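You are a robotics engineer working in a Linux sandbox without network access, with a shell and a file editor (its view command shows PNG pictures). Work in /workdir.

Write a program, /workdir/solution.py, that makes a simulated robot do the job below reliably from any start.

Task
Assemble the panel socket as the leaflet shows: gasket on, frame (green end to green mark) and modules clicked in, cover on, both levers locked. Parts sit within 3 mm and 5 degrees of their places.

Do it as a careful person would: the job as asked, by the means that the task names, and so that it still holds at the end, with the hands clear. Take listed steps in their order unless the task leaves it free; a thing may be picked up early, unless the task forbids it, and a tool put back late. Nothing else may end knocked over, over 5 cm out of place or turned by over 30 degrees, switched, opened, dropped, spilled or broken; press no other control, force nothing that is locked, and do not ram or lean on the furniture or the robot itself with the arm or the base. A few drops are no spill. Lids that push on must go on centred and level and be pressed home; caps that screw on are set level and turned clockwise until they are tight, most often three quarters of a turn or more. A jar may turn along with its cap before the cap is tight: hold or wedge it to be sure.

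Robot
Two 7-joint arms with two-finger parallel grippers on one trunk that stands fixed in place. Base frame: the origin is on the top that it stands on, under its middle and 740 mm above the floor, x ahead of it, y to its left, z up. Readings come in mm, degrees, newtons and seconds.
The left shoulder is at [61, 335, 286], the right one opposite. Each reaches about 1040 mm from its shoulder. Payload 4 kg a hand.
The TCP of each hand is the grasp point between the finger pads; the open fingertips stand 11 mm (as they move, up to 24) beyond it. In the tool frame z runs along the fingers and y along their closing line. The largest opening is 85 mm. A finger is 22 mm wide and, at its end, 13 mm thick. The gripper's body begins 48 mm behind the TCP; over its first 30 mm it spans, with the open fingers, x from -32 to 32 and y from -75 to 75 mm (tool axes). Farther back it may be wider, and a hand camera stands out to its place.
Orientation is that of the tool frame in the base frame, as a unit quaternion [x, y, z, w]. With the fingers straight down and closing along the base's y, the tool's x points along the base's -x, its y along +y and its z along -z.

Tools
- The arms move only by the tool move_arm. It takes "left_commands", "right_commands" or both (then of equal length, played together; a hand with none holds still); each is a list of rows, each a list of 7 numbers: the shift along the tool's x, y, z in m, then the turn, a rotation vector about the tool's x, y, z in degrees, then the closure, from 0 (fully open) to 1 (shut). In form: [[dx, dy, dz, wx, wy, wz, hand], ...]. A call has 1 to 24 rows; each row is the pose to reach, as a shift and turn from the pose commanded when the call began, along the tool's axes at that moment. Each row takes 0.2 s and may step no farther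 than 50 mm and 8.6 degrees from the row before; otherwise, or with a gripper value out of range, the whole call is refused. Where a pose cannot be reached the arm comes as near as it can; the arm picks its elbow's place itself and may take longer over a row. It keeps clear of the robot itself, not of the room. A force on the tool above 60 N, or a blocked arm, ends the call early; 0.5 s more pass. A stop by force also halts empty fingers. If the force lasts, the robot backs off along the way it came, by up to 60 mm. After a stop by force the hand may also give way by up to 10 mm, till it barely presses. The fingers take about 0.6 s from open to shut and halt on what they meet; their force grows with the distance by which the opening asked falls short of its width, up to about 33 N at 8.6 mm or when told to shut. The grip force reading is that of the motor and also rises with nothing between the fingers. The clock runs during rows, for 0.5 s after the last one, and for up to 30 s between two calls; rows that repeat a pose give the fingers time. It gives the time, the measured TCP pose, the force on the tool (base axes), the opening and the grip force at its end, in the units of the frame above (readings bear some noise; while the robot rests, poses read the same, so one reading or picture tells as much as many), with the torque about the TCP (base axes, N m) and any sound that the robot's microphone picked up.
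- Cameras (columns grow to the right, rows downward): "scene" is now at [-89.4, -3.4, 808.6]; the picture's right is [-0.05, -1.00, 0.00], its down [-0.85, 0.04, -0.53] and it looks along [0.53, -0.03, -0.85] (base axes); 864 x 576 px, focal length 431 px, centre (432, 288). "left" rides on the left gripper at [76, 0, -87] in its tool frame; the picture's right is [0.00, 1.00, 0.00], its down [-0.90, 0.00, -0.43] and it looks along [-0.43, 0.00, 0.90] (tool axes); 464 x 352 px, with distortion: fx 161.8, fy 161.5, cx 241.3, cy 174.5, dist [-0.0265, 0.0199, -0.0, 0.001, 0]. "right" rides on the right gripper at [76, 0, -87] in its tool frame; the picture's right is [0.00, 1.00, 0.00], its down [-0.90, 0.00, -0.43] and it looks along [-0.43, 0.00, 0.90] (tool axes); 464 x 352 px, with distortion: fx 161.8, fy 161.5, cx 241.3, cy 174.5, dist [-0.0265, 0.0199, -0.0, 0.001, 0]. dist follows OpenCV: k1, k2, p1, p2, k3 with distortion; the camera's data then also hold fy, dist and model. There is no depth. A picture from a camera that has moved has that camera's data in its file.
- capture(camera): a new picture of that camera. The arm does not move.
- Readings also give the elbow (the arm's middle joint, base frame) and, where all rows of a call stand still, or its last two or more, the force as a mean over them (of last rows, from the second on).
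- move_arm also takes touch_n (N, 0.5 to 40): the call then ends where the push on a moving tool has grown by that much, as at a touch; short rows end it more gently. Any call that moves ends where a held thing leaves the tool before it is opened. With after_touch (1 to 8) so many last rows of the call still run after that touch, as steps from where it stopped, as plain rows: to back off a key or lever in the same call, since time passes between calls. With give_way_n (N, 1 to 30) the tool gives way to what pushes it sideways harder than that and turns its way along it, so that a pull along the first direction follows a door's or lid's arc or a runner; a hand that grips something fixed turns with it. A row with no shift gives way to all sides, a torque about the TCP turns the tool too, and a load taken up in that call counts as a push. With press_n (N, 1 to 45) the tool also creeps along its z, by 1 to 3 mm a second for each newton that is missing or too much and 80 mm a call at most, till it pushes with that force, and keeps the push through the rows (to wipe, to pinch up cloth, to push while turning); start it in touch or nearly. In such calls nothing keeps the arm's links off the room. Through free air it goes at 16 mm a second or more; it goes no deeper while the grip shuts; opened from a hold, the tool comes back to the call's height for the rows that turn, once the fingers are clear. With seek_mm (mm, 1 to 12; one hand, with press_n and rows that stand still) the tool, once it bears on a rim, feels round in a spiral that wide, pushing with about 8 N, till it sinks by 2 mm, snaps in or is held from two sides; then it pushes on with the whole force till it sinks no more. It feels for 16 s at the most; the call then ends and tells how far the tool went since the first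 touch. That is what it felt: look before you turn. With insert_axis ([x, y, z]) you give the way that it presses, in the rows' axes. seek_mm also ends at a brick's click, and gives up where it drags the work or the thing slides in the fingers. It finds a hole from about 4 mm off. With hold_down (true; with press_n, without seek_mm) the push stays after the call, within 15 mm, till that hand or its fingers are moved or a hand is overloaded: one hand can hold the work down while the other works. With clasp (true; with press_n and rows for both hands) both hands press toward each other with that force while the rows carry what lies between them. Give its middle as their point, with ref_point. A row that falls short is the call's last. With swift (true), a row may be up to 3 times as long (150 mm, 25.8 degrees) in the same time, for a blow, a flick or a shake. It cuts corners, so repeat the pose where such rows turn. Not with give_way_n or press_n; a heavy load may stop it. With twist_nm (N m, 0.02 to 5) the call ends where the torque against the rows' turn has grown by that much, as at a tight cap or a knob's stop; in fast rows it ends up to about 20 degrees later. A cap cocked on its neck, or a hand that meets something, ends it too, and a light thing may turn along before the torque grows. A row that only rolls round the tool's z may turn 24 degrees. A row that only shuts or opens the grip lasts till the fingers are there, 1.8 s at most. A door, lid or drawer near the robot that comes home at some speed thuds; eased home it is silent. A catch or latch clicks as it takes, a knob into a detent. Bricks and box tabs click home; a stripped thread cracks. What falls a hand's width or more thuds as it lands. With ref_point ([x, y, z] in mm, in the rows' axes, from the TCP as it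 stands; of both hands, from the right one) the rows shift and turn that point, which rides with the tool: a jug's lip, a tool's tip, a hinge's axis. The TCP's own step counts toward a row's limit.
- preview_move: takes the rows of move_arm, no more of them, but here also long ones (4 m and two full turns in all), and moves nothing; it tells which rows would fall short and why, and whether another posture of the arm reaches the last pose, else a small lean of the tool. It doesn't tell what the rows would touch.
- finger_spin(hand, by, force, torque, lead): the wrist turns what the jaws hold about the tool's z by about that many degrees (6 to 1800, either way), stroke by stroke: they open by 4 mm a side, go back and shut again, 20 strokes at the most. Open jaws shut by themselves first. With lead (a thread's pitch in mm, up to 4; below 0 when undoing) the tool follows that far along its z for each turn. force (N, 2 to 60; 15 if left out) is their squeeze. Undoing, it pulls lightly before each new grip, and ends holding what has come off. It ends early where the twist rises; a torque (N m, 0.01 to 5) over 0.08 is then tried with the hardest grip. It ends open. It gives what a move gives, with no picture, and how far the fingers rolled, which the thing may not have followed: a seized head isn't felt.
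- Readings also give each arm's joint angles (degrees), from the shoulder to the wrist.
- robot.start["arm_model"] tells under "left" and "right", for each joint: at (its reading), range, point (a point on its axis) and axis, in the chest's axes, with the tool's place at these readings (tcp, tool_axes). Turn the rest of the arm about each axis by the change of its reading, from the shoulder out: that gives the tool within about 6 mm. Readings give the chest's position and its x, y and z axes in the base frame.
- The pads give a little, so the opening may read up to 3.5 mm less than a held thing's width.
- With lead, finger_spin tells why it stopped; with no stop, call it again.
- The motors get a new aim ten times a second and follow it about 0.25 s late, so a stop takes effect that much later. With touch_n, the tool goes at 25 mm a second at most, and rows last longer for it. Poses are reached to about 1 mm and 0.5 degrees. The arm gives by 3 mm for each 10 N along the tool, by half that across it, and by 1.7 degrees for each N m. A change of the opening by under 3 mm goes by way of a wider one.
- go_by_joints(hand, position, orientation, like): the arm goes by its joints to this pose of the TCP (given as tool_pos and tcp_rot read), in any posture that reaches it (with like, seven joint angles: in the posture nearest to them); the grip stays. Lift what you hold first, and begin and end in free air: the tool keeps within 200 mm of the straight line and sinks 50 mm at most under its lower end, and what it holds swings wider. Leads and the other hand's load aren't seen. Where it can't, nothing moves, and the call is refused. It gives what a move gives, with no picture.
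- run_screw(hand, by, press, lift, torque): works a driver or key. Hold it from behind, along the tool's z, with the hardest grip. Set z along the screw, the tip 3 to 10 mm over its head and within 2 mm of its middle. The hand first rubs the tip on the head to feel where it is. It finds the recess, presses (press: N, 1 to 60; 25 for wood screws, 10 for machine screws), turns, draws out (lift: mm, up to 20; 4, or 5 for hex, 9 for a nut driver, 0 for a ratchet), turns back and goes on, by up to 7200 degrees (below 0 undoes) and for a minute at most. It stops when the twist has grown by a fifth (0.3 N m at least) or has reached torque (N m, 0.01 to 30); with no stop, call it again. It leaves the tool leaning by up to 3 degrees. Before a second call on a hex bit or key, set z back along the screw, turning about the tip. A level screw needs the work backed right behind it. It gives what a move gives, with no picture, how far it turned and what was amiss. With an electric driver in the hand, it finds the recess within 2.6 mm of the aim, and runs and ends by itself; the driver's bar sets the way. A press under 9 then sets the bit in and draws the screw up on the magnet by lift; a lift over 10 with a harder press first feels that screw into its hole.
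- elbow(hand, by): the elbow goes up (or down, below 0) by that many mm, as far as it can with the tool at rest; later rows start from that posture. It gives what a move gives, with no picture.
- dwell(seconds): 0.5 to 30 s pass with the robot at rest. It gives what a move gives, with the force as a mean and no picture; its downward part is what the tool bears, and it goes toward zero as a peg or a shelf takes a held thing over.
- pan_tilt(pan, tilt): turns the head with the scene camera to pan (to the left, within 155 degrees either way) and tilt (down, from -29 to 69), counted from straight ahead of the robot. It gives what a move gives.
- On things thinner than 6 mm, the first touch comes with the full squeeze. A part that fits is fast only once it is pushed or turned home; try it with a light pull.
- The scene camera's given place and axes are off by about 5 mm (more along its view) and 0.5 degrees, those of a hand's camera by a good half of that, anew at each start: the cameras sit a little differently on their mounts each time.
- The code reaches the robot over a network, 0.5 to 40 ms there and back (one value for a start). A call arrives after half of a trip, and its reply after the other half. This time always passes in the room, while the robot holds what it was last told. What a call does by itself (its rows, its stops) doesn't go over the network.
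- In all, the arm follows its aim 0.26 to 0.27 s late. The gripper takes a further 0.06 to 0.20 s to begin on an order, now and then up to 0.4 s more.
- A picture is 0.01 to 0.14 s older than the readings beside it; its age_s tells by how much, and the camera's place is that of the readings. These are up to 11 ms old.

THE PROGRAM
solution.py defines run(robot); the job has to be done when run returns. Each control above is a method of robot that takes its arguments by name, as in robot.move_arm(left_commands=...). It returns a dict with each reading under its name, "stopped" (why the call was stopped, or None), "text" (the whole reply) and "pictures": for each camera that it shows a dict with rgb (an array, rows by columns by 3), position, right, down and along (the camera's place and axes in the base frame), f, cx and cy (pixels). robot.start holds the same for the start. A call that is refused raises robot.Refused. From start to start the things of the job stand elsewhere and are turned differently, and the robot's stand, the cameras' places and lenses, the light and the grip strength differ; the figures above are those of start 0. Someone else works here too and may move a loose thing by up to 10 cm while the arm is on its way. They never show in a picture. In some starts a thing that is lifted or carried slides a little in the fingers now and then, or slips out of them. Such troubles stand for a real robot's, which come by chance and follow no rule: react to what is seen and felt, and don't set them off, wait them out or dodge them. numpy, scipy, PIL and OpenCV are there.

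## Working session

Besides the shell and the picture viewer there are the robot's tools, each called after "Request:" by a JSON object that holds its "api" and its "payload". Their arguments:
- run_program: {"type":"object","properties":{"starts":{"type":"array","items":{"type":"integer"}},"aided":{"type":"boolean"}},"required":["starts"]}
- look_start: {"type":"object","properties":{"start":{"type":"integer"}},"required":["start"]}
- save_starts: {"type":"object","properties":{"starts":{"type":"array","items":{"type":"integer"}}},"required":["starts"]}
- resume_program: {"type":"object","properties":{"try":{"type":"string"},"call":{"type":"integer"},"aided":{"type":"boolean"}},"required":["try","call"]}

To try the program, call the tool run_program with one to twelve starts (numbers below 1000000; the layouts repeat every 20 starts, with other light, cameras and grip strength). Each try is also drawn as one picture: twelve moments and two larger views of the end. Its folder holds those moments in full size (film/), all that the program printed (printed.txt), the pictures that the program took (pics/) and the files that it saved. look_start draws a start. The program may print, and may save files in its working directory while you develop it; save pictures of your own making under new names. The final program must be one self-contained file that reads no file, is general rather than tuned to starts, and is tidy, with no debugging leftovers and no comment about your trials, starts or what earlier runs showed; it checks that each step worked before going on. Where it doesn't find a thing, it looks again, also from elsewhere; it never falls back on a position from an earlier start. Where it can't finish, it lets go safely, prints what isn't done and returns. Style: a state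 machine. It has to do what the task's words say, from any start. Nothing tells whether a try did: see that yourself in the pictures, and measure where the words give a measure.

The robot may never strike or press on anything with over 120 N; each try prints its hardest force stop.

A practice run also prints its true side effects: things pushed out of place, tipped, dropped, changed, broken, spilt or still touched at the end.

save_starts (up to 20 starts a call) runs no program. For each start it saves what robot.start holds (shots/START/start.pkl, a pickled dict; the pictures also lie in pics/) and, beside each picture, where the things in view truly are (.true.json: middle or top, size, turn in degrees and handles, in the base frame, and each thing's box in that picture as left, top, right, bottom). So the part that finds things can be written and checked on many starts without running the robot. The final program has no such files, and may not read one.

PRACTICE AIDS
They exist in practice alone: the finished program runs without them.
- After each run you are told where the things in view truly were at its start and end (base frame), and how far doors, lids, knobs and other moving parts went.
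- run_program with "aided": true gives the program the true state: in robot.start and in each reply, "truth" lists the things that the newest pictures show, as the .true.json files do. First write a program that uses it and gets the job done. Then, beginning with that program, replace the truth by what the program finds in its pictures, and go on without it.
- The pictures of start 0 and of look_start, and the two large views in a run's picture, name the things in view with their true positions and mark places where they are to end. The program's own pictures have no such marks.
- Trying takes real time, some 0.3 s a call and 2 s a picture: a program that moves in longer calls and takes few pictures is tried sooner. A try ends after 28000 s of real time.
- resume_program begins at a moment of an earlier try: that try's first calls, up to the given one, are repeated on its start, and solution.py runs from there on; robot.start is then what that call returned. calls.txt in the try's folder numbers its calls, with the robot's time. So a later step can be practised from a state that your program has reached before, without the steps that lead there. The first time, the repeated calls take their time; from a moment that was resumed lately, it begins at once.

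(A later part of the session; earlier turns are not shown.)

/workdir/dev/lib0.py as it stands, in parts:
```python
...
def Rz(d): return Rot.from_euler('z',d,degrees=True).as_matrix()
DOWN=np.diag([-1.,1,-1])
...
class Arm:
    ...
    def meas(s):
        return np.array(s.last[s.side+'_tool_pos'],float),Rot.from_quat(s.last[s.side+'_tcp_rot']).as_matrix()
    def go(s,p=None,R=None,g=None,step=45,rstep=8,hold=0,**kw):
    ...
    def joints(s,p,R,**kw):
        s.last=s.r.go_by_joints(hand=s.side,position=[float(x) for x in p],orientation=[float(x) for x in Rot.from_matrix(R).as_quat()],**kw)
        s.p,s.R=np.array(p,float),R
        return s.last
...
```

View /workdir/dev/v.png

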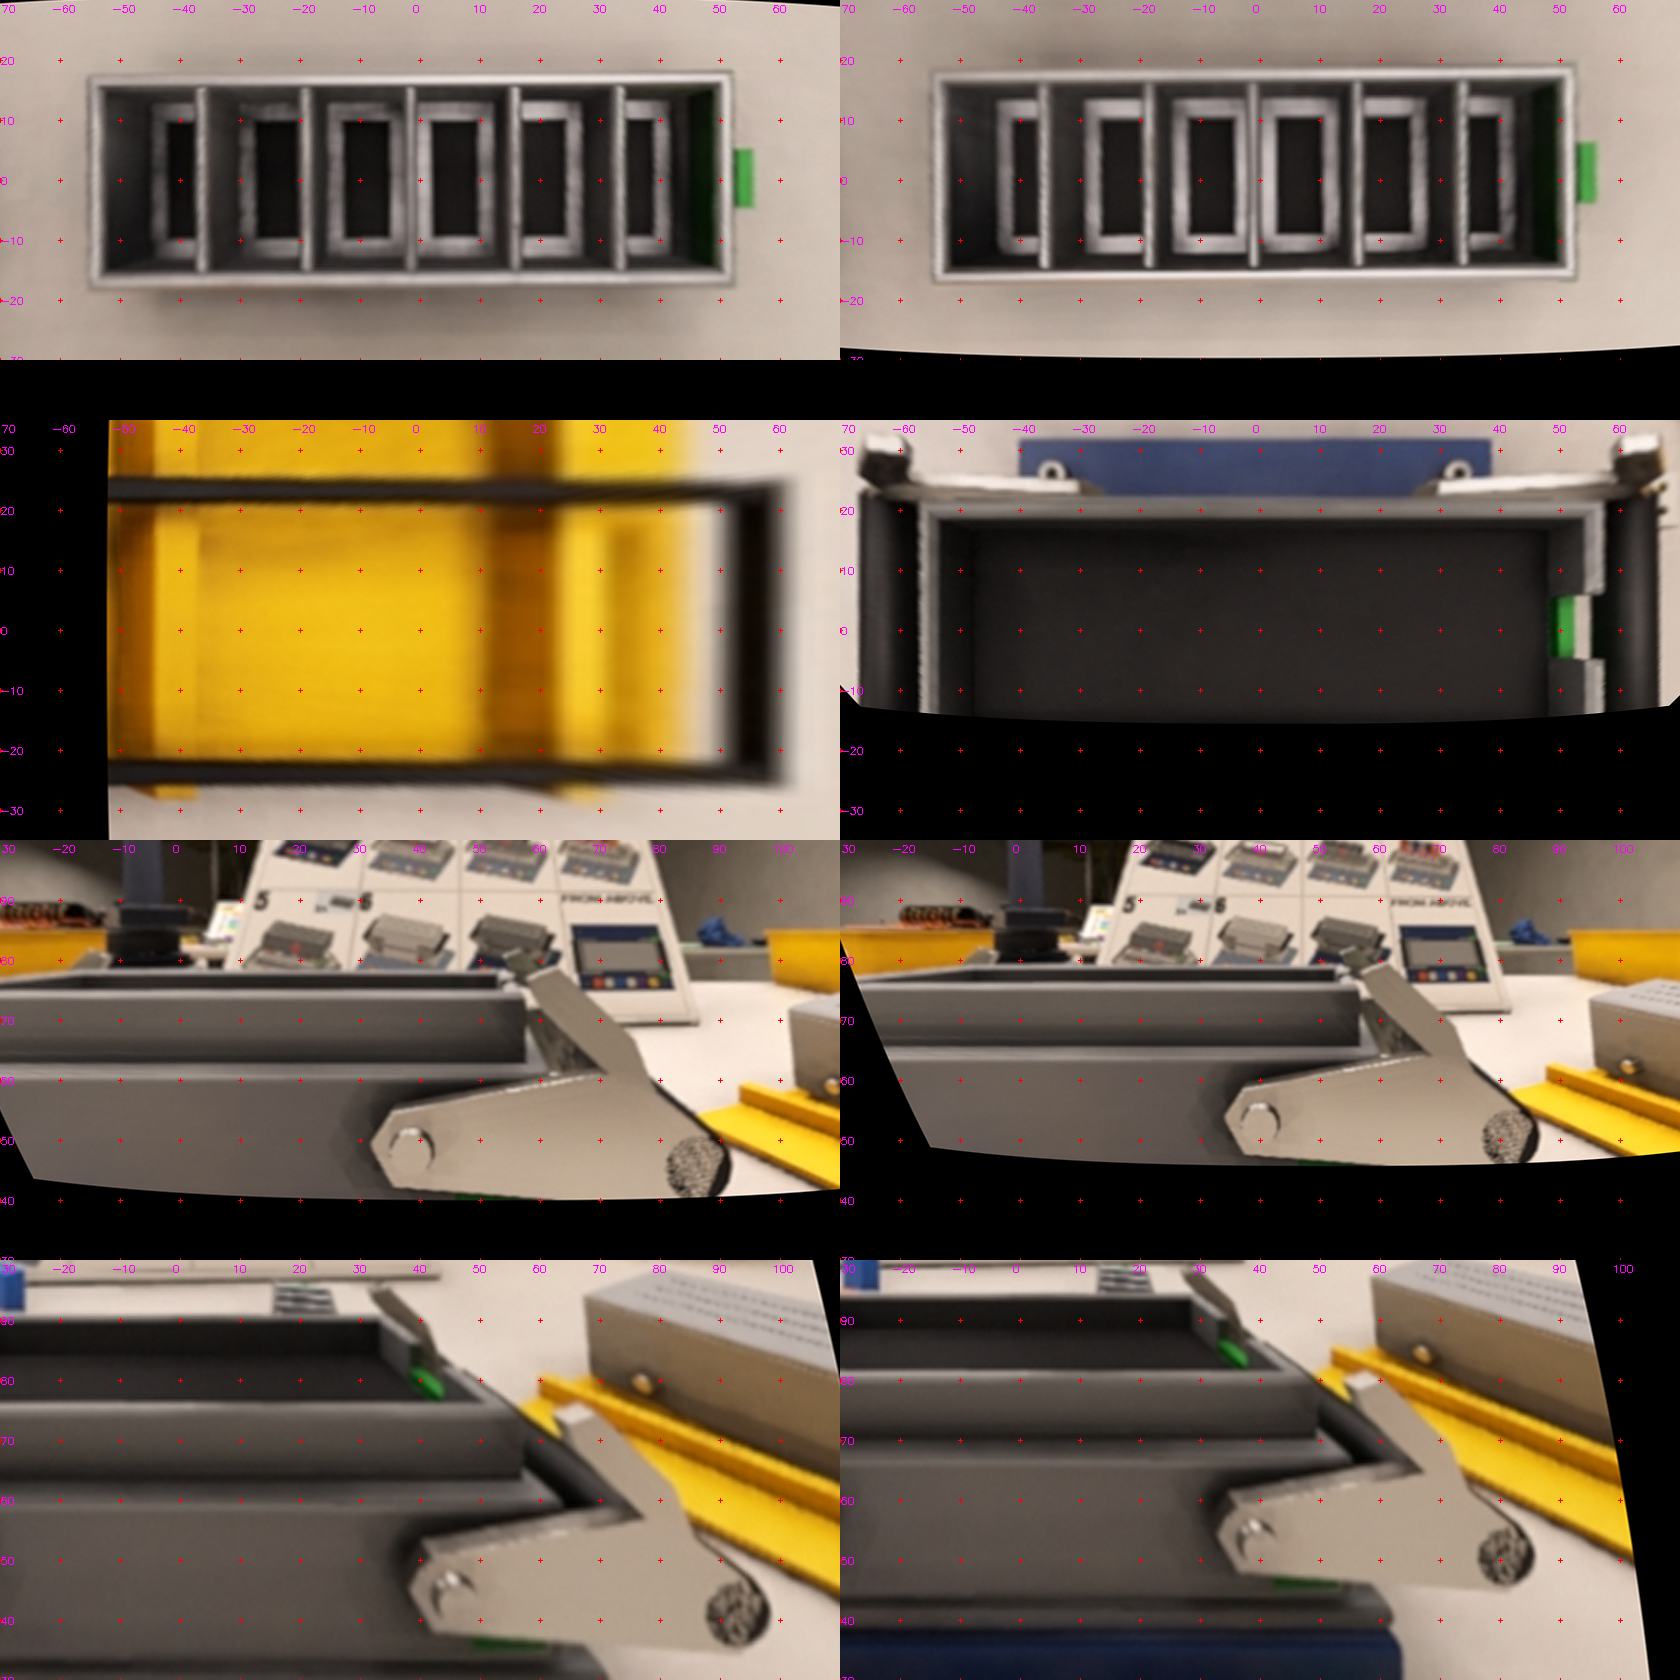

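```bash
cd /workdir; cat > dev/e4.py <<'E'
def rel(A,p,R,g=None,**kw):
    A.p,A.R=A.meas(); r=A.go(p,R,g,**kw)
    return r
def err(A,p,R):
    q,Q=A.meas(); return (q-p).round(2),Rot.from_matrix(Q@R.T).as_rotvec(degrees=True).round(2),A.last['t']
def run(robot):
    A=Arm(robot,'right')
    L=Arm(robot,'left')
    L.go([450,500,450])
    for p,yaw in (([460,-35,150],45),([700,126,100],-20),([300,-200,100],100)):
        p=np.array(p,float); R=Rz(yaw)@DOWN
        rel(A,p,R); print('move',err(A,p,R))
        for k in range(3):
            A.last=robot.dwell(seconds=0.5); print(' dwell',err(A,p,R),A.last['right_force'])
        for k in range(3):
            rel(A,p,R); print(' corr',err(A,p,R))
        A.last=robot.dwell(seconds=2); print(' dwell',err(A,p,R))
        for d in ([.3,0,0],[.3,0,0],[0,.3,0],[0,.3,0],[0,0,-.3],[0,0,-.3],[-1,0,0],[0,-1,0],[0,0,-20],[0,0,-20],[0,0,40]):
            q=A.meas()[0]; A.go(A.p+d); print('  step',d,(A.meas()[0]-q).round(2),A.last['right_force'])
        A.go(A.p+[0,0,50])
    for g in (0.2,0.4,0.5,0.6,0.65,0.8,1,0.8,0.6,0.4,0.2,0):
        r=A.go(g=g); print(g,r['right_width'],r['right_finger_force'],r['t'])
        if g in(0.4,0.65,1): robot.capture(camera='right')
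    print(r['text'])
E
cat dev/lib0.py dev/e4.py > solution.py
```

```text
(no output)
```

Request:
{"api": "run_program", "payload": {"starts": [0], "aided": true}}

```text
start 0: the program ran to its end; ended at 75 s after 77 calls; force stops 0; side effects: none; picture: runs/006_start0/film.png
truly, at the start (base frame, mm): gasket middle [708.0, 126.0, 17.0], turned 70.0 degrees; socket cover middle [589.0, 178.0, 31.0], turned 150.0 degrees; module frame middle [412.0, 131.0, 11.0], turned 118.0 degrees; orange power module middle [319.0, -18.0, 17.0], turned -146.0 degrees; white signal module middle [375.0, -233.0, 17.0], turned -140.0 degrees; blue air module middle [247.0, 36.0, 17.0], turned -89.0 degrees; white signal module middle [504.0, 56.0, 17.0], turned 135.0 degrees; purple data module middle [440.0, -167.0, 17.0], turned -130.0 degrees; yellow brake module middle [157.0, -214.0, 17.0], turned -170.0 degrees; left locking lever middle [408.0, -87.0, 52.0], turned to 45.0 degrees (shut 0.0, open 45.0); leaflet middle [224.0, 242.0, 133.0], turned 48.0 degrees; module stand middle [272.0, -180.0, 6.0], turned 45.0 degrees; right locking lever middle [511.0, 16.0, 52.0], turned to 45.0 degrees (shut 0.0, open 45.0)
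truly, at the end (base frame, mm): gasket middle [708.0, 126.0, 17.0], turned 70.0 degrees; socket cover middle [589.0, 178.0, 31.0], turned 150.0 degrees; module frame middle [412.0, 131.0, 11.0], turned 118.0 degrees; orange power module middle [319.0, -18.0, 17.0], turned -146.0 degrees; white signal module middle [375.0, -233.0, 17.0], turned -140.0 degrees; blue air module middle [247.0, 36.0, 17.0], turned -89.0 degrees; white signal module middle [504.0, 56.0, 17.0], turned 135.0 degrees; purple data module middle [440.0, -167.0, 17.0], turned -130.0 degrees; yellow brake module middle [157.0, -214.0, 17.0], turned -170.0 degrees; module stand middle [272.0, -180.0, 6.0], turned 45.0 degrees; left locking lever middle [408.0, -87.0, 52.0], turned to 45.0 degrees (shut 0.0, open 45.0); right locking lever middle [511.0, 16.0, 52.0], turned to 45.0 degrees (shut 0.0, open 45.0); leaflet middle [224.0, 242.0, 133.0], turned 48.0 degrees
truly, parts that move: left locking lever turns from 0 (shut) to 45 (open) degrees: 45 at the start, 45 to 45 on the way, 45 at the end; right locking lever turns from 0 (shut) to 45 (open) degrees: 45 at the start, 45 to 45 on the way, 45 at the end
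 [ 0.3 -1.   0.1] [0.2, 0.3, -0.1]
  step [0, -1, 0] [-0.2  0.2  0. ] [0.3, 0.2, -1.0]
  step [0, 0, -20] [ -0.8  -0.8 -19.4] [0.0, -0.2, -0.8]
  step [0, 0, -20] [ -2.    0.4 -20.5] [-0.1, -1.0, -0.8]
  step [0, 0, 40] [ 0.  -0.8 40.3] [-0.4, -0.8, -0.7]
move (array([-0.6, -1. , -1.3]), array([0.16, 0.01, 0.23]), 46.4)
 dwell (array([-0.2, -0.5, -1.5]), array([-0.01,  0.16, -0.02]), 47.4) [0.1, 0.7, -0.2]
 dwell (array([-0.2, -0.5, -1.5]), array([-0.01,  0.16, -0.02]), 48.4) [0.4, 0.3, 0.1]
 dwell (array([-0.2, -0.5, -1.5]), array([-0.01,  0.16, -0.02]), 49.5) [-0.1, 0.5, 0.5]
 corr (array([-0.4, -0.2,  0.4]), array([-0.01,  0.16, -0.02]), 50.2)
 corr (array([ 0.2,  0.6, -0.7]), array([-0.06, -0.25,  0.14]), 51.0)
 corr (array([0.2, 0.8, 0.7]), array([-0.06, -0.25, -0.02]), 51.7)
 dwell (array([0.2, 0.8, 0.6]), array([-0.06, -0.25,  0.14]), 54.2)
  step [0.3, 0, 0] [0. 0. 0.] [-0.4, 1.1, -1.1]
  step [0.3, 0, 0] [-0.4 -1.1 -0.1] [0.3, 0.6, -1.3]
  step [0, 0.3, 0] [ 0.4  0.8 -0.2] [0.7, -0.2, 1.1]
  step [0, 0.3, 0] [0.1 0.  0.1] [-0.1, 0.1, -1.2]
  step [0, 0, -0.3] [0. 0. 0.] [-0.1, 0.7, -0.3]
  step [0, 0, -0.3] [-0.2  0.3 -0.9] [-0.9, 0.5, -0.5]
  step [-1, 0, 0] [-1.1  0.1 -0.2] [0.9, -0.4, 0.3]
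  step [0, -1, 0] [ 1.1 -1.3  1.3] [0.2, -0.1, -0.1]
  step [0, 0, -20] [  0.2   1.1 -20.5] [0.0, -0.8, 0.1]
  step [0, 0, -20] [  1.   -0.9 -19.7] [0.3, 0.8, 0.4]
  step [0, 0, 40] [-2.2 -0.5 38.9] [0.6, 0.1, -0.2]
0.2 68.4 0.2 64.5
0.4 51.3 0.2 65.6
0.5 42.4 0.0 66.6
0.6 34.4 0.0 67.6
0.65 30.5 0.0 68.5
0.8 17.3 0.1 69.5
1 0.2 23.7 70.4
0.8 16.8 0.1 71.4
0.6 33.9 0.0 72.3
0.4 50.9 0.0 73.3
0.2 67.7 0.0 74.5
0 84.6 0.1 75.4
t: 75.4
left_tool_pos: [450.1, 497.7, 447.9]
left_tcp_rot: [0.0, 1.0, 0.0, 0.0]
left_force: [0.3, 0.7, 1.2]
left_mean force: [0.08, -0.07, -0.37]
left_wrist_torque: [-0.01, 0.0, -0.02]
left_width: 85.1
left_finger_force: 0.1
left_joint angles: [-60.8, 32.2, -80.2, 59.8, 34.1, 110.3, 175.5]
left_elbow: [158.3, 526.0, 644.0]
right_tool_pos: [299.3, -202.0, 148.6]
right_tcp_rot: [0.766, -0.643, 0.0, 0.001]
right_force: [-0.3, 0.2, -0.1]
right_mean force: [0.05, 0.09, 0.14]
right_wrist_torque: [0.0, 0.04, 0.0]
right_width: 84.6
right_finger_force: 0.1
right_joint angles: [-26.3, 60.7, -104.4, 129.1, 58.5, 82.0, 175.7]
right_elbow: [383.0, -502.6, 497.6]
right joints allow a turn about the tool's z of: [360.0, -20.0]
chest position: [-0.0, 0.0, 285.9]
chest axes: [[1.0, 0.0, 0.0], [0.0, 1.0, 0.0], [0.0, 0.0, 1.0]]
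head pan, tilt: [-2.7, 58.0]
```

```bash
cd /workdir; head -38 runs/006_start0/printed.txt
```

```text
move (array([-1.4,  0.9,  1.4]), array([-0.34,  0.23, -0.08]), 5.5)
 dwell (array([-1.6,  0.8,  1.8]), array([-0.19,  0.17, -0.23]), 6.6) [-0.7, 0.5, 1.1]
 dwell (array([-1.6,  0.8,  1.8]), array([-0.19,  0.17, -0.23]), 7.6) [-0.6, 0.5, -0.2]
 dwell (array([-1.6,  0.8,  1.8]), array([-0.19,  0.17, -0.23]), 8.6) [0.2, 1.5, -0.6]
 corr (array([ 0.7, -0.3, -1. ]), array([ 0.39, -0.34,  0.28]), 9.3)
 corr (array([-0.3, -0.6,  0.1]), array([-0.19,  0.17, -0.23]), 10.1)
 corr (array([0.6, 0.5, 0. ]), array([-0.09,  0.21,  0.28]), 10.8)
 dwell (array([0.7, 0.5, 0. ]), array([-0.19,  0.17,  0.28]), 13.4)
  step [0.3, 0, 0] [ 1.   0.1 -0.1] [1.0, -0.2, -0.5]
  step [0.3, 0, 0] [-0.1  0.   0. ] [0.3, -0.4, 0.7]
  step [0, 0.3, 0] [0.1 0.  0. ] [-0.2, -0.9, -0.2]
  step [0, 0.3, 0] [-0.1  0.9  0. ] [-0.2, -1.1, 0.4]
  step [0, 0, -0.3] [ 0.9 -1.  -1.2] [0.4, -0.6, -0.5]
  step [0, 0, -0.3] [0.  0.  0.1] [-0.7, -0.2, -0.5]
  step [-1, 0, 0] [-1.   0.1 -0.9] [0.1, 0.1, 0.5]
  step [0, -1, 0] [-0.2 -1.2 -0.2] [-0.2, -0.1, -0.3]
  step [0, 0, -20] [ -0.1   0.9 -20.5] [0.8, 0.6, 0.2]
  step [0, 0, -20] [  0.5   1.6 -19.2] [0.5, 0.3, -0.3]
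  step [0, 0, 40] [-1.6 -0.9 41.9] [-0.4, -1.4, 0.6]
move (array([-53.7, -34.9,  20.6]), array([ 0.32, -0.17, 14.5 ]), 25.1)
 dwell (array([-53.4, -35. ,  21.1]), array([ 0.3 , -0.29, 14.5 ]), 26.1) [0.1, 0.1, 0.4]
 dwell (array([-53.5, -35. ,  21. ]), array([ 0.3 , -0.29, 14.5 ]), 27.1) [0.8, 0.5, 0.3]
 dwell (array([-53.5, -35. ,  21. ]), array([ 0.3 , -0.29, 14.5 ]), 28.1) [-0.4, 0.1, -0.8]
 corr (array([-52.8, -34.1,  19.3]), array([ 0.3 , -0.29, 14.04]), 28.9)
 corr (array([-51. , -34.4,  18.7]), array([ 0.39, -0.42, 13.23]), 29.6)
 corr (array([-49.5, -32.7,  18.4]), array([ 0.29, -0.98, 12.66]), 30.4)
 dwell (array([-49.7, -32.6,  18. ]), array([ 0.29, -0.98, 12.66]), 32.9)
  step [0.3, 0, 0] [ 0.1 -1.1  0.7] [-1.2, 0.0, -0.3]
  step [0.3, 0, 0] [ 0.   0.  -0.4] [-1.0, 0.5, -0.4]
  step [0, 0.3, 0] [ 0.  -0.1  0. ] [0.2, -0.5, 0.3]
  step [0, 0.3, 0] [-0.1  1.   0.7] [0.3, 0.5, -0.6]
  step [0, 0, -0.3] [-1.1  0.1 -0.2] [0.5, -0.6, 0.9]
  step [0, 0, -0.3] [ 0.2 -0.2 -0.7] [0.6, 0.2, 0.1]
  step [-1, 0, 0] [ 0.3 -1.   0.1] [0.2, 0.3, -0.1]
  step [0, -1, 0] [-0.2  0.2  0. ] [0.3, 0.2, -1.0]
  step [0, 0, -20] [ -0.8  -0.8 -19.4] [0.0, -0.2, -0.8]
  step [0, 0, -20] [ -2.    0.4 -20.5] [-0.1, -1.0, -0.8]
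  step [0, 0, 40] [ 0.  -0.8 40.3] [-0.4, -0.8, -0.7]
```

```bash
cd /workdir; mkdir -p src; cat > src/a_geometry.py <<'E'
import itertools
from dataclasses import dataclass

import cv2
import numpy as np
from scipy.spatial.transform import Rotation

# ======================================================================== geometry
# Poses are 4x4 matrices; lengths are in mm and angles in degrees.

X, Y, Z = np.eye(3)


def shift(*offset):
    pose = np.eye(4)
    pose[:3, 3] = offset[0] if len(offset) == 1 else offset
    return pose


def turn(rotvec):
    pose = np.eye(4)
    pose[:3, :3] = Rotation.from_rotvec(np.asarray(rotvec, float), degrees=True).as_matrix()
    return pose


def turn_about(point, rotvec):
    return shift(point) @ turn(rotvec) @ shift(-np.asarray(point, float))


def flat(x, y, z, yaw):
    return shift(x, y, z) @ turn(yaw * Z)


def inverse(pose):
    result = np.eye(4)
    result[:3, :3] = pose[:3, :3].T
    result[:3, 3] = -pose[:3, 3] @ pose[:3, :3]
    return result


def apply(pose, points):
    return np.asarray(points, float) @ pose[:3, :3].T + pose[:3, 3]


def rotvec_between(start, end):
    """The turn from one pose to another, about the base's axes."""
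    return Rotation.from_matrix(end[:3, :3] @ start[:3, :3].T).as_rotvec(degrees=True)


def angle_between(start, end):
    return float(np.linalg.norm(rotvec_between(start, end)))


def distance(start, end):
    return float(np.linalg.norm(end[:3, 3] - start[:3, 3]))


def blend(start, end, share):
    pose = turn(share * rotvec_between(start, end)) @ start
    pose[:3, 3] = (1 - share) * start[:3, 3] + share * end[:3, 3]
    return pose


def at_height(pose, height):
    return shift(0, 0, height - pose[2, 3]) @ pose


def yaw_of(pose):
    return float(np.degrees(np.arctan2(pose[1, 0], pose[0, 0])))


def tilt_of(pose):
    return float(np.degrees(np.arccos(np.clip(pose[2, 2], -1, 1))))


def unit(vector):
    return vector / (np.linalg.norm(vector, axis=-1, keepdims=True) + 1e-9)


def box(x, y, z):
    """A box as its low and high corner; a single number stands for a span centred on zero."""
    spans = [(-span / 2, span / 2) if np.isscalar(span) else sorted(span) for span in (x, y, z)]
    return np.array(spans, float).T


def corners(solid):
    return np.array(list(itertools.product(*solid.T)))


def surface_points(solid, spacing):
    axes = [np.linspace(low, high, int(np.ceil((high - low) / spacing)) + 1) for low, high in solid.T]
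    grid = np.array(list(itertools.product(*axes)))
    return grid[((grid == solid[0]) | (grid == solid[1])).any(axis=1)]


@dataclass
class Body:
    """Boxes that stand at a common pose."""
    solids: np.ndarray
    pose: np.ndarray

    def gap_to(self, points):
        """The distance of each point from the body; below zero inside it."""
        local = apply(inverse(self.pose), points)[:, None]
        beyond = np.maximum(self.solids[:, 0] - local, local - self.solids[:, 1])
        gaps = np.linalg.norm(np.maximum(beyond, 0), axis=2) + np.minimum(beyond.max(axis=2), 0)
        return gaps.min(axis=1)

    def hides(self, points, eye, margin):
        """Which points the body, grown by the margin, hides from the eye."""
        back = inverse(self.pose)
        local = apply(back, points)[:, None]
        ray = apply(back, eye) - local
        ray[np.abs(ray) < 1e-6] = 1e-6
        low = (self.solids[:, 0] - margin - local) / ray
        high = (self.solids[:, 1] + margin - local) / ray
        enter, leave = np.minimum(low, high).max(axis=2), np.maximum(low, high).min(axis=2)
        return ((enter < leave) & (leave > 0) & (enter < 1)).any(axis=1)

E
cat > src/b_shapes.py <<'E'

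# ======================================================================== shapes
# Each shape has its origin under its middle, with z up.

class Shape:
    """What a thing looks like: solid boxes, and points on the edges that show in a picture."""

    def __init__(self, solids, spacing):
        self.solids = np.array(solids)
        self.spacing = spacing
        self.middle = (self.solids[:, 0].min(axis=0) + self.solids[:, 1].max(axis=0)) / 2
        self.point, self.along, self.inward = (np.zeros((0, 3)) for _ in range(3))
        self.faces = np.zeros((0, 2, 3))
        self.contrast = np.zeros(0)
        self.outline_only = np.zeros(0, bool)

    def add_edge(self, start, end, faces, inward, contrast=0, outline_only=False):
        """contrast is 1 where the inward side is the brighter one, -1 where it is darker, else 0."""
        start, end = np.array(start, float), np.array(end, float)
        count = max(1, round(np.linalg.norm(end - start) / self.spacing) - 1)
        shares = np.arange(1, count + 1)[:, None] / (count + 1)
        self.point = np.vstack([self.point, start + shares * (end - start)])
        self.along = np.vstack([self.along, [unit(end - start)] * count])
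        self.inward = np.vstack([self.inward, [inward] * count])
        self.faces = np.vstack([self.faces, [faces] * count])
        self.contrast = np.append(self.contrast, [contrast] * count)
        self.outline_only = np.append(self.outline_only, [outline_only] * count)

    def add_box(self, solid, hollow=False, **style):
        """The edges of a box, or the two rims of an upright opening."""
        for axis, (a, b) in itertools.product(range(3), itertools.product((0, 1), repeat=2)):
            if hollow and axis == 2:
                continue
            i, j = [k for k in range(3) if k != axis]
            ends = solid.copy()
            ends[:, i], ends[:, j] = solid[a, i], solid[b, j]
            faces = np.array([np.eye(3)[i] * (2 * a - 1) * (-1 if hollow else 1), np.eye(3)[j] * (2 * b - 1)])
            self.add_edge(*ends, faces, -faces.sum(axis=0), **style)
        return self

    def add_rectangle(self, x, y, z, contrast=0, pose=np.eye(4)):
        """A mark on a face, or the mouth of a pocket."""
        (x0, y0, _), (x1, y1, _) = box(x, y, 0)
        ring = apply(pose, [(x0, y0, z), (x1, y0, z), (x1, y1, z), (x0, y1, z)])
        for start, end in zip(ring, np.roll(ring, -1, axis=0)):
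            up = pose[:3, 2]
            self.add_edge(start, end, [up, up], np.cross(up, unit(end - start)), contrast)
        return self


SLOT_X = (np.arange(6) - 2.5) * 17.5
MARK_Y, MARK_Z = -45.8, 12.8
SHOULDER_Z, COLLAR_Z = 62.0, 75.0
PIVOT_X, PIVOT_Z = 40.0, 52.0
LEVER_BAR = np.array([42.6, 0.0, -3.0])
LEVER_SWING = 45.0
MODULE_SIZE = np.array([15.0, 30.0, 34.0])
FRAME_HEIGHT = 22.0


def socket_shape():
    solids = [box(150, 120, (0, 11)), box(134, 62, (0, 36)), box(124, 52, (0, SHOULDER_Z))]
    for end in (-1, 1):
        solids += [box((end * 55.2, end * 58), 44, (0, COLLAR_Z - 2)),
                   box(116, (end * 18.8, end * 22), (0, COLLAR_Z - 2)),
                   box((end * 77, end * 89), 60, (43, 55))]
        for side in (-1, 1):
            solids += [box((end * 33, end * 89), (side * 26, side * 30.5), (43, 62)),
                       box((end * 58, end * 78), (side * 26, side * 33), (55, 79))]
    shape = Shape(solids, 2.5)
    shape.add_rectangle(149.1, 119.2, 10.7, contrast=-1)
    shape.add_rectangle(109.8, 37.0, 73.2, contrast=-1)
    for x in SLOT_X:
        shape.add_rectangle((x - 7.2, x + 7.2), (MARK_Y - 7.1, MARK_Y + 7.1), MARK_Z, contrast=1)
    return shape


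def gasket_shape():
    solids = [box((end * 58.4, end * 62), 52, (0, 5)) for end in (-1, 1)]
    solids += [box(124, (side * 22.4, side * 26), (0, 5)) for side in (-1, 1)]
    shape = Shape(solids, 3)
    shape.add_box(box(124, 52, (0, 5)), contrast=-1, outline_only=True)
    return shape.add_box(box(116.8, 44.8, (0, 5)), hollow=True, contrast=-1, outline_only=True)


def frame_shape():
    body = box(108.6, 36.6, (0, FRAME_HEIGHT))
    shape = Shape([body], 3).add_box(body, outline_only=True)
    for x in SLOT_X:
        shape.add_rectangle((x - 7.7, x + 7.7), 31, FRAME_HEIGHT - 0.3, contrast=-1)
    return shape


def block_shape(x, y, z, spacing):
    solid = box(x, y, (0, z))
    return Shape([solid], spacing).add_box(solid)


SOCKET = socket_shape()
GASKET = gasket_shape()
FRAME = frame_shape()
COVER = block_shape(124, 52, 40.5, 3)
MODULE = block_shape(*MODULE_SIZE, 2)


def fingertip_reach(width):
    """How far the fingertips stand beyond the TCP at this opening."""
    return float(np.sqrt(57.5 ** 2 - (width / 2 - 5.7) ** 2) - 33.2)


def gripper_solids(width):
    """The hand in the tool frame; the two fingertips come first."""
    tip, pad = fingertip_reach(width), width / 2
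    layers = [(22, 0, 13, tip - 38, tip), (27, 5, 21, tip - 45, tip - 24), (30, 2, 32, tip - 60, tip - 39)]
    solids = [box(x, (side * (pad + inner), side * (pad + outer)), (back, front))
              for x, inner, outer, back, front in layers for side in (-1, 1)]
    solids += [box(40, (side * max(pad - 12, 0), side * (pad + 32)), (-90, tip - 50)) for side in (-1, 1)]
    solids += [box(40, 136, (-90, -50)), box(76, 90, (-140, -64)),
               box((38, 98), 36, (-125, -70)), box((0, 88), 100, (-180, -130)), box(90, 90, (-350, -140))]
    return np.array(solids)

E
cat > src/c_vision.py <<'E'

# ======================================================================== pictures

NOMINAL_MOUNT = shift(76.3, 0, -86.4) @ turn(-25.54 * Y) @ turn(90 * Z)


class View:
    """A picture with its camera. A hand camera's pose follows from the tool's pose and its mount."""

    def __init__(self, picture, arm=None):
        self.rgb = picture["rgb"].astype(np.float32)
        self.focal = np.array([picture["f"], picture.get("fy", picture["f"])])
        self.centre = np.array([picture["cx"], picture["cy"]])
        self.lens = picture.get("dist", np.zeros(5))
        self.arm = arm
        if arm:
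            self.tool = arm.pose
            self.hand = Body(gripper_solids(arm.width)[:10], self.tool)
        else:
            self.hand = None
            self.placed = shift(picture["position"])
            axes = np.column_stack([picture["right"], picture["down"], picture["along"]])
            self.placed[:3, :3] = Rotation.from_matrix(axes).as_matrix()

    @property
    def camera(self):
        return self.tool @ self.arm.mount if self.arm else self.placed

    def project(self, points):
        """Pixel coordinates (column, row); what lies outside the lens's field lands far off the picture."""
        local = apply(inverse(self.camera), points)
        depth = np.maximum(local[..., 2], 1.0)
        x, y = np.clip(local[..., 0] / depth, -3, 3), np.clip(local[..., 1] / depth, -3, 3)
        k1, k2, p1, p2, k3 = self.lens
        r2 = np.minimum(x * x + y * y, 4.0)
        scale = np.where(local[..., 2] > 1, 1 + r2 * (k1 + r2 * (k2 + r2 * k3)), 1e3)
        bent = np.stack([x * scale + 2 * p1 * x * y + p2 * (r2 + 2 * x * x),
                         y * scale + p1 * (r2 + 2 * y * y) + 2 * p2 * x * y], axis=-1)
        return bent * self.focal + self.centre - 0.5

    def inside(self, pixels, border=3):
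        limit = np.array(self.rgb.shape[1::-1]) - 1 - border
        return ((pixels > border) & (pixels < limit)).all(axis=-1)

    def shows(self, points, others):
        """Which points lie in the picture with neither the hand nor another thing in front."""
        eye = self.camera[:3, 3]
        shown = self.inside(self.project(points))
        for body in [*others, *([self.hand] if self.hand else [])]:
            shown &= ~body.hides(points, eye, 0.8)
        return shown

    def edges_of(self, shape, pose, others):
        """The edge points that show: their indices, places, pixels and inward normals in the picture."""
        eye = self.camera[:3, 3]
        facing = np.einsum("nfk,nk->nf", shape.faces, unit(apply(inverse(pose), eye) - shape.point))
        outline = (facing.max(axis=1) > 0.03) & (facing.min(axis=1) < 0.03)
        crease = (facing.min(axis=1) > 0.12) & ~shape.outline_only
        index = np.flatnonzero(outline | crease)
        points = apply(pose, shape.point[index])
        keep = self.shows(points, others) & ~Body(shape.solids, pose).hides(points, eye, -0.6)
        index, points = index[keep], points[keep]
        pixels = self.project(points)
        run = self.project(points + shape.along[index] @ pose[:3, :3].T) - pixels
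        normals = unit(run[:, ::-1] * [1, -1])
        inward = self.project(points + shape.inward[index] @ pose[:3, :3].T) - pixels
        normals *= np.where((inward * normals).sum(axis=1) < 0, -1, 1)[:, None]
        return index, points, pixels, normals

    def find_edges(self, pixels, normals, contrast, reach):
        """For each pixel, the offset along its normal of the likeliest edge nearby, and that edge's strength."""
        steps = np.arange(-reach - 1, reach + 1.01, 0.25)
        lines = pixels[:, None] + steps[:, None] * normals[:, None]
        sideways = normals[:, None, ::-1] * [1, -1]
        profile = np.mean([sample(self.rgb, lines + k * sideways) for k in (-1, 0, 1)], axis=0)
        change = profile[:, 6:] - profile[:, :-6]
        steps = steps[3:-3]
        slope = np.linalg.norm(change, axis=2)
        peak = (slope[:, 1:-1] >= slope[:, :-2]) & (slope[:, 1:-1] > slope[:, 2:])
        peak &= change[:, 1:-1].sum(axis=2) * contrast[:, None] >= 0
        strength = np.where(peak, slope[:, 1:-1], 0)
        best = np.argmax(np.sqrt(strength) * np.exp(-(steps[1:-1] / reach) ** 2), axis=1)
        rows = np.arange(len(best))
        before, top, after = (slope[rows, best + k] for k in range(3))
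        between = np.clip(0.5 * (before - after) / (before - 2 * top + after - 1e-6), -1, 1)
        return steps[best + 1] + 0.25 * between, strength[rows, best]

    def slopes(self, points, normals):
        """How many pixels each point moves along its normal for a millimetre along each base axis."""
        pixels = self.project(points)
        return np.column_stack([((self.project(points + 0.1 * axis) - pixels) * normals).sum(axis=1) * 10
                                for axis in (X, Y, Z)])


def sample(image, pixels):
    """Bilinear values of an image at a 2D array of pixel coordinates."""
    return cv2.remap(image, pixels.astype(np.float32), None, cv2.INTER_LINEAR, borderMode=cv2.BORDER_REPLICATE)


# ======================================================================== fitting shapes to pictures

FREE = np.array([20, 20, 20, 20, 20, 20.0])
LEVEL = np.array([20, 20, 0.05, 0.02, 0.02, 20])
MOUNT_SPREAD = np.array([3, 3, 3, 0.4, 0.4, 0.4])


@dataclass
class Fit:
    pose: np.ndarray
    support: float
    shown: int


def fit_shape(shape, pose, views, spread=FREE, others=(), reaches=(4, 3, 2, 2, 1.5), prior=None, axes=np.eye(3),
              calibrate=None):
    """Moves the shape till its edges lie on those in the pictures.

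    spread is how far (mm, degrees, in the given axes) it is expected to be from the prior pose. With
    calibrate, that arm's camera mount is fitted as well. support is the share of edge points that were met.
    """
    prior = pose if prior is None else prior
    stiffness = np.zeros((12, 12))
    stiffness[:3, :3] = stiffness[3:6, 3:6] = axes.T
    stiffness[:6] /= spread[:, None]
    stiffness[6:, 6:] = np.diag(1 / MOUNT_SPREAD)
    support, shown = 0.0, 0
    for reach in reaches:
        middle = apply(pose, shape.middle)
        rows, offsets, strengths = [], [], []
        for view in views:
            index, points, pixels, normals = view.edges_of(shape, pose, others)
            if len(index) == 0:
                continue
            offset, strength = view.find_edges(pixels, normals, shape.contrast[index], reach)
            slopes = view.slopes(points, normals)
            row = np.zeros((len(index), 12))
            row[:, :3], row[:, 3:6] = slopes, np.radians(np.cross(points - middle, slopes))
            if calibrate and view.arm is calibrate:
                camera = view.camera
                row[:, 6:9] = -slopes @ camera[:3, :3]
                row[:, 9:] = -np.radians(np.cross(points - camera[:3, 3], slopes)) @ camera[:3, :3]
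            rows.append(row)
            offsets.append(offset)
            strengths.append(strength)
        if not rows:
            return Fit(pose, 0.0, 0)
        rows, offsets = np.vstack(rows), np.concatenate(offsets)
        trust = np.clip((np.concatenate(strengths) - 4) / 12, 0, 1)
        drift = np.zeros(12)
        drift[:6] = [*(middle - apply(prior, shape.middle)), *rotvec_between(prior, pose)]
        if calibrate:
            moved = inverse(NOMINAL_MOUNT) @ calibrate.mount
            drift[6:] = [*moved[:3, 3], *rotvec_between(np.eye(4), moved)]
        step = np.zeros(12)
        for scale in (reach / 2, reach / 3, reach / 4, reach / 4):
            weights = 0.5 * trust / (1 + ((offsets - rows @ step) / scale) ** 2)
            step = np.linalg.solve(rows.T @ (weights[:, None] * rows) + stiffness.T @ stiffness,
                                   rows.T @ (weights * offsets) - stiffness.T @ stiffness @ drift)
        pose = shift(step[:3]) @ turn_about(middle, step[3:6]) @ pose
        if calibrate:
            calibrate.mount = calibrate.mount @ shift(step[6:9]) @ turn(step[9:])
        support, shown = float(np.mean(trust * np.exp(-((offsets - rows @ step) / 0.9) ** 2))), len(offsets)
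    return Fit(pose, support, shown)

E
cat > src/e_arm.py <<'E'

# ======================================================================== arms

FULL_OPENING = 85.0
DOWN = turn(180 * Y)


class Arm:
    """One arm: its readings, the pose it was last told to take, and its camera's mount."""

    def __init__(self, robot, side):
        self.robot, self.side = robot, side
        self.mount = NOMINAL_MOUNT
        self.read(robot.start)
        self.aim = self.pose
        self.opening = min(self.width, FULL_OPENING)

    def read(self, reply):
        self.reply = reply
        self.pose = shift(reply[self.side + "_tool_pos"])
        self.pose[:3, :3] = Rotation.from_quat(reply[self.side + "_tcp_rot"]).as_matrix()
        self.width = reply[self.side + "_width"]
        self.force = np.array(reply.get(self.side + "_mean force", reply[self.side + "_force"]))
        self.joints = np.array(reply[self.side + "_joint angles"])
        return reply

    def rest(self):
        return self.read(self.robot.dwell(seconds=0.5))

    def picture(self):
        self.rest()
        return View(self.robot.capture(camera=self.side)["pictures"][self.side], self)

    def move(self, *waypoints, opening=None, step=40.0, hold=0, **options):
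        """Goes through the waypoints in straight lines. Returns why it was stopped, or None."""
        self.opening = self.opening if opening is None else opening
        poses, start = [], self.aim
        for end in waypoints or [self.aim]:
            count = int(max(distance(start, end) / step, angle_between(start, end) / 8.0)) + 1
            poses += [blend(start, end, k / count) for k in range(1, count + 1)]
            start = end
        poses += [start] * hold
        closure = float(np.clip(1 - self.opening / FULL_OPENING, 0, 1))
        for first in range(0, len(poses), 24):
            steps = [inverse(self.aim) @ pose for pose in poses[first:first + 24]]
            rows = [[*map(float, step[:3, 3] / 1000), *map(float, rotvec_between(np.eye(4), step)), closure]
                    for step in steps]
            reply = self.read(self.robot.move_arm(**{self.side + "_commands": rows}, **options))
            self.aim = self.aim @ steps[-1]
            if reply["stopped"] or "press_n" in options or distance(self.aim, self.pose) > 10:
                self.aim = self.pose
                return reply["stopped"]
        return None

    def settle(self, target, tolerance=0.6, tries=6):
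        """Works the tool onto the target by its readings, against the friction in the joints."""
        for attempt in range(tries):
            error = target[:3, 3] - self.pose[:3, 3]
            if np.linalg.norm(error * [1, 1, 0.5]) < tolerance and angle_between(self.pose, target) < 0.5:
                return
            gain = 0.9 if attempt == 0 else 0.6
            nudge = turn_about(self.aim[:3, 3], 0.6 * rotvec_between(self.pose, target))
            self.move(shift(gain * error) @ nudge @ self.aim, hold=1)

E
cat > dev/dbg.py <<'E'

import pickle
LOG=[]
def keep(tag,view,**kw):
    LOG.append(dict(tag=tag,rgb=view.rgb.astype(np.uint8),f=view.focal,c=view.centre,lens=view.lens,tool=getattr(view,'tool',None),mount=view.arm.mount if view.arm else None,side=view.arm.side if view.arm else None,width=view.arm.width if view.arm else None,placed=getattr(view,'placed',None),**kw))
    pickle.dump(LOG,open('log.pkl','wb'))
def fmt(T):
    return f"{T[:3,3].round(2)} rot{rotvec_between(np.eye(4),T).round(1)}"
def extra(r):
    return {k:v for k,v in r.items() if not k.startswith(('left','right','chest','head','text','truth','pictures')) and v is not None}
def true_pose(robot,name,k=0):
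    t=[t for t in robot.start['truth'] if t['name']==name][k]
    return flat(*t['centre'][:2],t['foot_top_z'][0],t['yaw'])
def aim_camera(target,yaw,tilt,dist,lean=0):
    cam=flat(*target,yaw)@turn(-tilt*Y)@shift(0,0,dist)@turn(180*Y)@turn(90*Z)@turn(-lean*X)
    return cam@inverse(NOMINAL_MOUNT)
E
cat > dev/x1.py <<'E'
def run(robot):
    A=Arm(robot,'left'); B=Arm(robot,'right')
    B.move(flat(250,-650,400,0)@DOWN)
    S=flat(530.3,35.4,0,45)
    views=[]
    for yaw,tilt in ((-45,0),(-45,-30),(45,-25),(135,25),(135,-10),(45,15)):
        T=aim_camera(apply(S,[0,0,40]),yaw,tilt,175)
        A.move(at_height(A.aim,max(150,A.aim[2,3])),at_height(T,150),T); v=A.picture(); views.append(v); keep('cal',v); print(fmt(T),A.pose[:3,3],A.joints)
    f=fit_shape(SOCKET,S,views,LEVEL,calibrate=A,reaches=(6,5,4,3,2,2,1.5,1.5)); print(fmt(f.pose),f.support,fmt(inverse(NOMINAL_MOUNT)@A.mount))
    S=f.pose
    G=true_pose(robot,'gasket')
    g=G@shift(0,0,fingertip_reach(52)-5)@DOWN
    A.move(at_height(A.aim,150),shift(0,0,80)@g,opening=75)
    v=A.picture(); f=fit_shape(GASKET,G,[v],LEVEL); print('gasket',fmt(f.pose),f.support); keep('g',v,T=f.pose)
    G=f.pose; g=G@shift(0,0,fingertip_reach(52)-5)@DOWN
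    A.move(shift(0,0,10)@g,opening=66); A.move(g); A.settle(g); 
    A.move(opening=0); print('grip',A.width,A.reply['left_finger_force'],A.force,extra(A.reply))
    H=inverse(A.pose)@G
    A.move(at_height(A.aim,120))
    v=A.picture(); f=fit_shape(GASKET,A.pose@H,[v],np.array([3,1,1,1,3,1.]),axes=A.pose[:3,:3]); keep('gh',v,T=f.pose)
    H2=inverse(A.pose)@f.pose; print('in hand',fmt(inverse(H)@H2),f.support,A.width)
    T=S@shift(0,0,COLLAR_Z+8)@inverse(H2)
    A.move(at_height(T,140),T); A.settle(T); v=A.picture(); keep('ga',v,T=A.pose@H2)
    print(fmt(inverse(S)@A.pose@H2))
    T=S@shift(0,0,COLLAR_Z+2)@inverse(H2)
    A.move(T); A.settle(T)
    print(fmt(inverse(S)@A.pose@H2))
    st=A.move(S@shift(0,0,SHOULDER_Z-4)@inverse(H2),step=2,touch_n=4); print(st,fmt(inverse(S)@A.pose@H2),A.force,extra(A.reply))
    A.rest(); print(fmt(inverse(S)@A.pose@H2),A.force)
    st=A.move(hold=3,press_n=10,seek_mm=3); print(st,fmt(inverse(S)@A.pose@H2),A.force,extra(A.reply)); print(A.reply['text'])
    v=A.picture(); keep('gb',v,T=A.pose@H2)
    A.move(opening=62); A.move(at_height(A.aim,150)); v=A.picture(); keep('gc',v,T=S@shift(0,0,62))
    print([t for t in A.reply['truth'] if t['name']=='gasket'])
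E
cat > dev/build.sh <<'E'
#!/bin/bash
cd /workdir; cat src/*.py "$@" > solution.py; python3 -m py_compile solution.py
E
chmod +x dev/build.sh; dev/build.sh dev/dbg.py dev/x1.py; python3 -c "
import solution as s, numpy as np
print(s.NOMINAL_MOUNT.round(4)); print(s.aim_camera([0,0,0],0,0,100).round(2)); print(s.aim_camera([0,0,0],0,25.54,100).round(2)); print([round(s.fingertip_reach(w),1) for w in (0,15,30,52,85)])"
```

```text
[[  0.      -0.9023  -0.4311  76.3   ]
 [  1.       0.       0.       0.    ]
 [  0.      -0.4311   0.9023 -86.4   ]
 [  0.       0.       0.       1.    ]]
[[ -0.9    0.    -0.43  31.59]
 [  0.     1.     0.     0.  ]
 [  0.43   0.    -0.9  -10.85]
 [  0.     0.     0.     1.  ]]
[[-1.    0.    0.   33.19]
 [ 0.    1.    0.    0.  ]
 [-0.    0.   -1.    3.83]
 [ 0.    0.    0.    1.  ]]
[24.0, 24.3, 23.5, 20.6, 11.0]
```

```bash
cd /workdir; python3 - <<'E'
s=open('src/e_arm.py').read()
s=s.replace('''        self.mount = NOMINAL_MOUNT
''','''        self.mount = NOMINAL_MOUNT
        self.shoulder = np.add(robot.start["arm_model"][side]["point"][1], robot.start["chest position"])
''')
s+='''
    def azimuth(self, pose):
        dx, dy, _ = apply(pose, -WRIST_TO_TCP * Z) - self.shoulder
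        return float(np.degrees(np.arctan2(dy, dx)))

    def winding(self, pose):
        """The hand's heading against the arm's own, counted from the middle of the last joint's range."""
        middle = 200.0 if self.side == "right" else 160.0
        return (heading_of(pose) - self.azimuth(pose) - middle + 180) % 360 - 180

    def sweep(self, start, end):
        """Poses from start to end, turning the hand the way that the last joint allows."""
        headings = np.array([heading_of(start), heading_of(end)])
        wanted = self.winding(end) - self.winding(start) + self.azimuth(end) - self.azimuth(start)
        headings[1] += 360 * round((wanted - headings[1] + headings[0]) / 360)
        first, last = (turn_about(pose[:3, 3], -heading * Z) @ pose for pose, heading in zip((start, end), headings))
        count = int(max(distance(start, end) / 39, (abs(headings[1] - headings[0]) + angle_between(first, last)) / 7.9)) + 1
        poses = []
        for share in np.arange(1, count + 1) / count:
            pose = blend(first, last, share)
            poses.append(turn_about(pose[:3, 3], np.interp(share, [0, 1], headings) * Z) @ pose)
        return poses

'''
s=s.replace('''

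class Arm:''','''WRIST_TO_TCP = 310.0


def heading_of(tool):
    """The yaw of a hand that points more or less down; at zero its camera is on the robot's side."""
    r = (tool @ DOWN)[:3, :3]
    return float(np.degrees(np.arctan2(r[1, 0] - r[0, 1], r[0, 0] + r[1, 1])))


class Arm:''',1)
open('src/e_arm.py','w').write(s)
s=open('dev/dbg.py').read()
s+='''
def go(A,T,h=150,**kw):
    h=max(h,T[2,3])
    up=at_height(A.aim,max(h,A.aim[2,3]))
    return A.move(up,*A.sweep(up,at_height(T,h)),T,**kw)
def best(A,*Ts): return min(Ts,key=lambda T:abs(A.winding(T)))
'''
open('dev/dbg.py','w').write(s)
s=open('dev/x1.py').read()
a=s.index("    for yaw,tilt"); b=s.index("    f=fit_shape(SOCKET")
s=s[:a]+'''    A.move(at_height(A.aim,360)); go(A,flat(500,100,360,0)@DOWN)
    for yaw in (0,60,120,180,240):
        T=flat(*apply(S,[0,-25,115]),yaw)@shift(45,0,0)@DOWN
        go(A,T,115); v=A.picture(); views.append(v); keep('cal',v); print(A.winding(T),T[:3,3],A.pose[:3,3],A.joints,A.reply['left_elbow'])
'''+s[b:]
s=s.replace("g=G@shift(0,0,fingertip_reach(52)-5)@DOWN\n    A.move(at_height(A.aim,150),shift(0,0,80)@g,opening=75)","G=G@turn(180*Z); g=G@shift(0,0,fingertip_reach(52)-5)@DOWN\n    go(A,shift(0,0,80)@g,opening=75)")
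s=s.replace("    T=S@shift(0,0,COLLAR_Z+8)@inverse(H2)\n    A.move(at_height(T,140),T)","    S=S@turn(180*Z); T=S@shift(0,0,COLLAR_Z+8)@inverse(H2)\n    go(A,T,130)")
open('dev/x1.py','w').write(s)
E
dev/build.sh dev/dbg.py dev/x1.py
```

```text
(no output)
```

Request:
{"api": "run_program", "payload": {"starts": [1], "aided": true}}

```text
start 1: the program ran to its end; ended at 63 s after 55 calls; force stops 0; side effects: none; picture: runs/007_start1/film.png
truly, at the start (base frame, mm): gasket middle [711.0, 214.0, 17.0], turned 45.0 degrees; socket cover middle [590.0, 334.0, 35.0], turned 45.0 degrees; module frame middle [651.0, 275.0, 25.0], turned 45.0 degrees; orange power module middle [279.0, 73.0, 17.0], turned -141.0 degrees; white signal module middle [524.0, 143.0, 17.0], turned -31.0 degrees; blue air module middle [222.0, -27.0, 17.0], turned 8.0 degrees; white signal module middle [405.0, 162.0, 17.0], turned 147.0 degrees; purple data module middle [179.0, 30.0, 17.0], turned 155.0 degrees; yellow brake module middle [694.0, 89.0, 17.0], turned -8.0 degrees; leaflet middle [335.0, 354.0, 133.0], turned 51.0 degrees; left locking lever middle [478.0, -17.0, 52.0], turned to 45.0 degrees (shut 0.0, open 45.0); module stand middle [343.0, -110.0, 6.0], turned 45.0 degrees; right locking lever middle [582.0, 87.0, 52.0], turned to 45.0 degrees (shut 0.0, open 45.0); ribbed parts board middle [650.0, 274.0, 7.0], turned 45.0 degrees
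truly, at the end (base frame, mm): gasket middle [538.0, 43.0, 70.0], turned 46.0 degrees; socket cover middle [590.0, 334.0, 35.0], turned 45.0 degrees; module frame middle [651.0, 275.0, 25.0], turned 45.0 degrees; orange power module middle [279.0, 73.0, 17.0], turned -141.0 degrees; white signal module middle [524.0, 143.0, 17.0], turned -31.0 degrees; blue air module middle [222.0, -27.0, 17.0], turned 8.0 degrees; white signal module middle [405.0, 162.0, 17.0], turned 147.0 degrees; purple data module middle [179.0, 30.0, 17.0], turned 155.0 degrees; yellow brake module middle [694.0, 89.0, 17.0], turned -8.0 degrees; right locking lever middle [582.0, 87.0, 52.0], turned to 45.0 degrees (shut 0.0, open 45.0); left locking lever middle [478.0, -17.0, 52.0], turned to 45.0 degrees (shut 0.0, open 45.0); module stand middle [343.0, -110.0, 6.0], turned 45.0 degrees; ribbed parts board middle [650.0, 274.0, 7.0], turned 45.0 degrees; leaflet middle [335.0, 354.0, 133.0], turned 51.0 degrees
truly, parts that move: left locking lever turns from 0 (shut) to 45 (open) degrees: 45 at the start, 45 to 45 on the way, 45 at the end; right locking lever turns from 0 (shut) to 45 (open) degrees: 45 at the start, 45 to 45 on the way, 45 at the end
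5.72] rot[ 0.9 -0.3  1.1]
stopped in row 7 (left hand): the force on the tool changed by as much as was asked; the commanded pose now lies on the row's line, as far along as the tool got [-8.41 -0.72 77.52] rot[0.8 0.3 1.3] [ 0.5  0.3 -0.5] {'stopped': "stopped in row 7 (left hand): the force on the tool changed by as much as was asked; the commanded pose now lies on the row's line, as far along as the tool got", 't': 52.8, 'stopped in row 7 (left hand)': "the force on the tool changed by as much as was asked; the commanded pose now lies on the row's line, as far along as the tool got"}
[-8.34 -0.8  77.52] rot[0.8 0.3 1.1] [-0.15 -0.1  -0.26]
stopped in row 4 (left hand): it sank and bears again, or is held from two sides; the commanded pose is now the measured one [-9.91  0.12 67.44] rot[ 0.2 -3.6  0.7] [-1.26  0.41  6.07] {'stopped': 'stopped in row 4 (left hand): it sank and bears again, or is held from two sides; the commanded pose is now the measured one', 't': 58.3, 'the left tool went since the first touch': [1.8, 0.1, -8.9], 'stopped in row 4 (left hand)': 'it sank and bears again, or is held from two sides; the commanded pose is now the measured one'}
t: 58.3
left_tool_pos: [538.0, 43.1, 82.9]
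left_tcp_rot: [0.921, 0.388, -0.023, 0.011]
left_force: [0.4, 0.0, 0.1]
left_mean force: [-1.26, 0.41, 6.07]
left_wrist_torque: [-0.03, 0.03, -0.07]
left_width: 52.0
left_finger_force: 32.1
left_joint angles: [174.3, -77.8, 91.1, 80.8, 75.4, 89.2, -120.8]
left_elbow: [471.5, 361.3, 380.6]
left hand out of reach, approached as far as the arm can: row 4 (row 4: joint 1 at its end (1 is at the shoulder); short by 0.0 mm and 0.0 degrees)
right_tool_pos: [262.7, -619.3, 396.1]
right_tcp_rot: [0.0, 1.0, 0.0, 0.0]
right_force: [0.3, -0.2, 0.4]
right_mean force: [-0.04, -0.13, 0.05]
right_wrist_torque: [-0.01, -0.03, -0.01]
right_width: 84.9
right_finger_force: 0.0
right_joint angles: [-100.4, 50.7, -120.2, 83.2, 49.0, 117.5, 175.8]
right_elbow: [-13.5, -644.3, 554.3]
left joints allow a turn about the tool's z of: [290.0, -60.0]
the left tool went since the first touch: [1.8, 0.1, -8.9]
chest position: [-0.0, 0.0, 285.9]
chest axes: [[1.0, 0.0, 0.0], [0.0, 1.0, 0.0], [0.0, 0.0, 1.0]]
head pan, tilt: [18.4, 62.5]
stopped in row 4 (left hand): it sank and bears again, or is held from two sides; the commanded pose is now the measured one
[{'name': 'gasket', 'centre': [538.0, 43.0, 70.0], 'size': [124.0, 52.0, 5.0], 'yaw': 46.0, 'tilt': 6, 'foot_top_z': [61.0, 79.0]}]
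```

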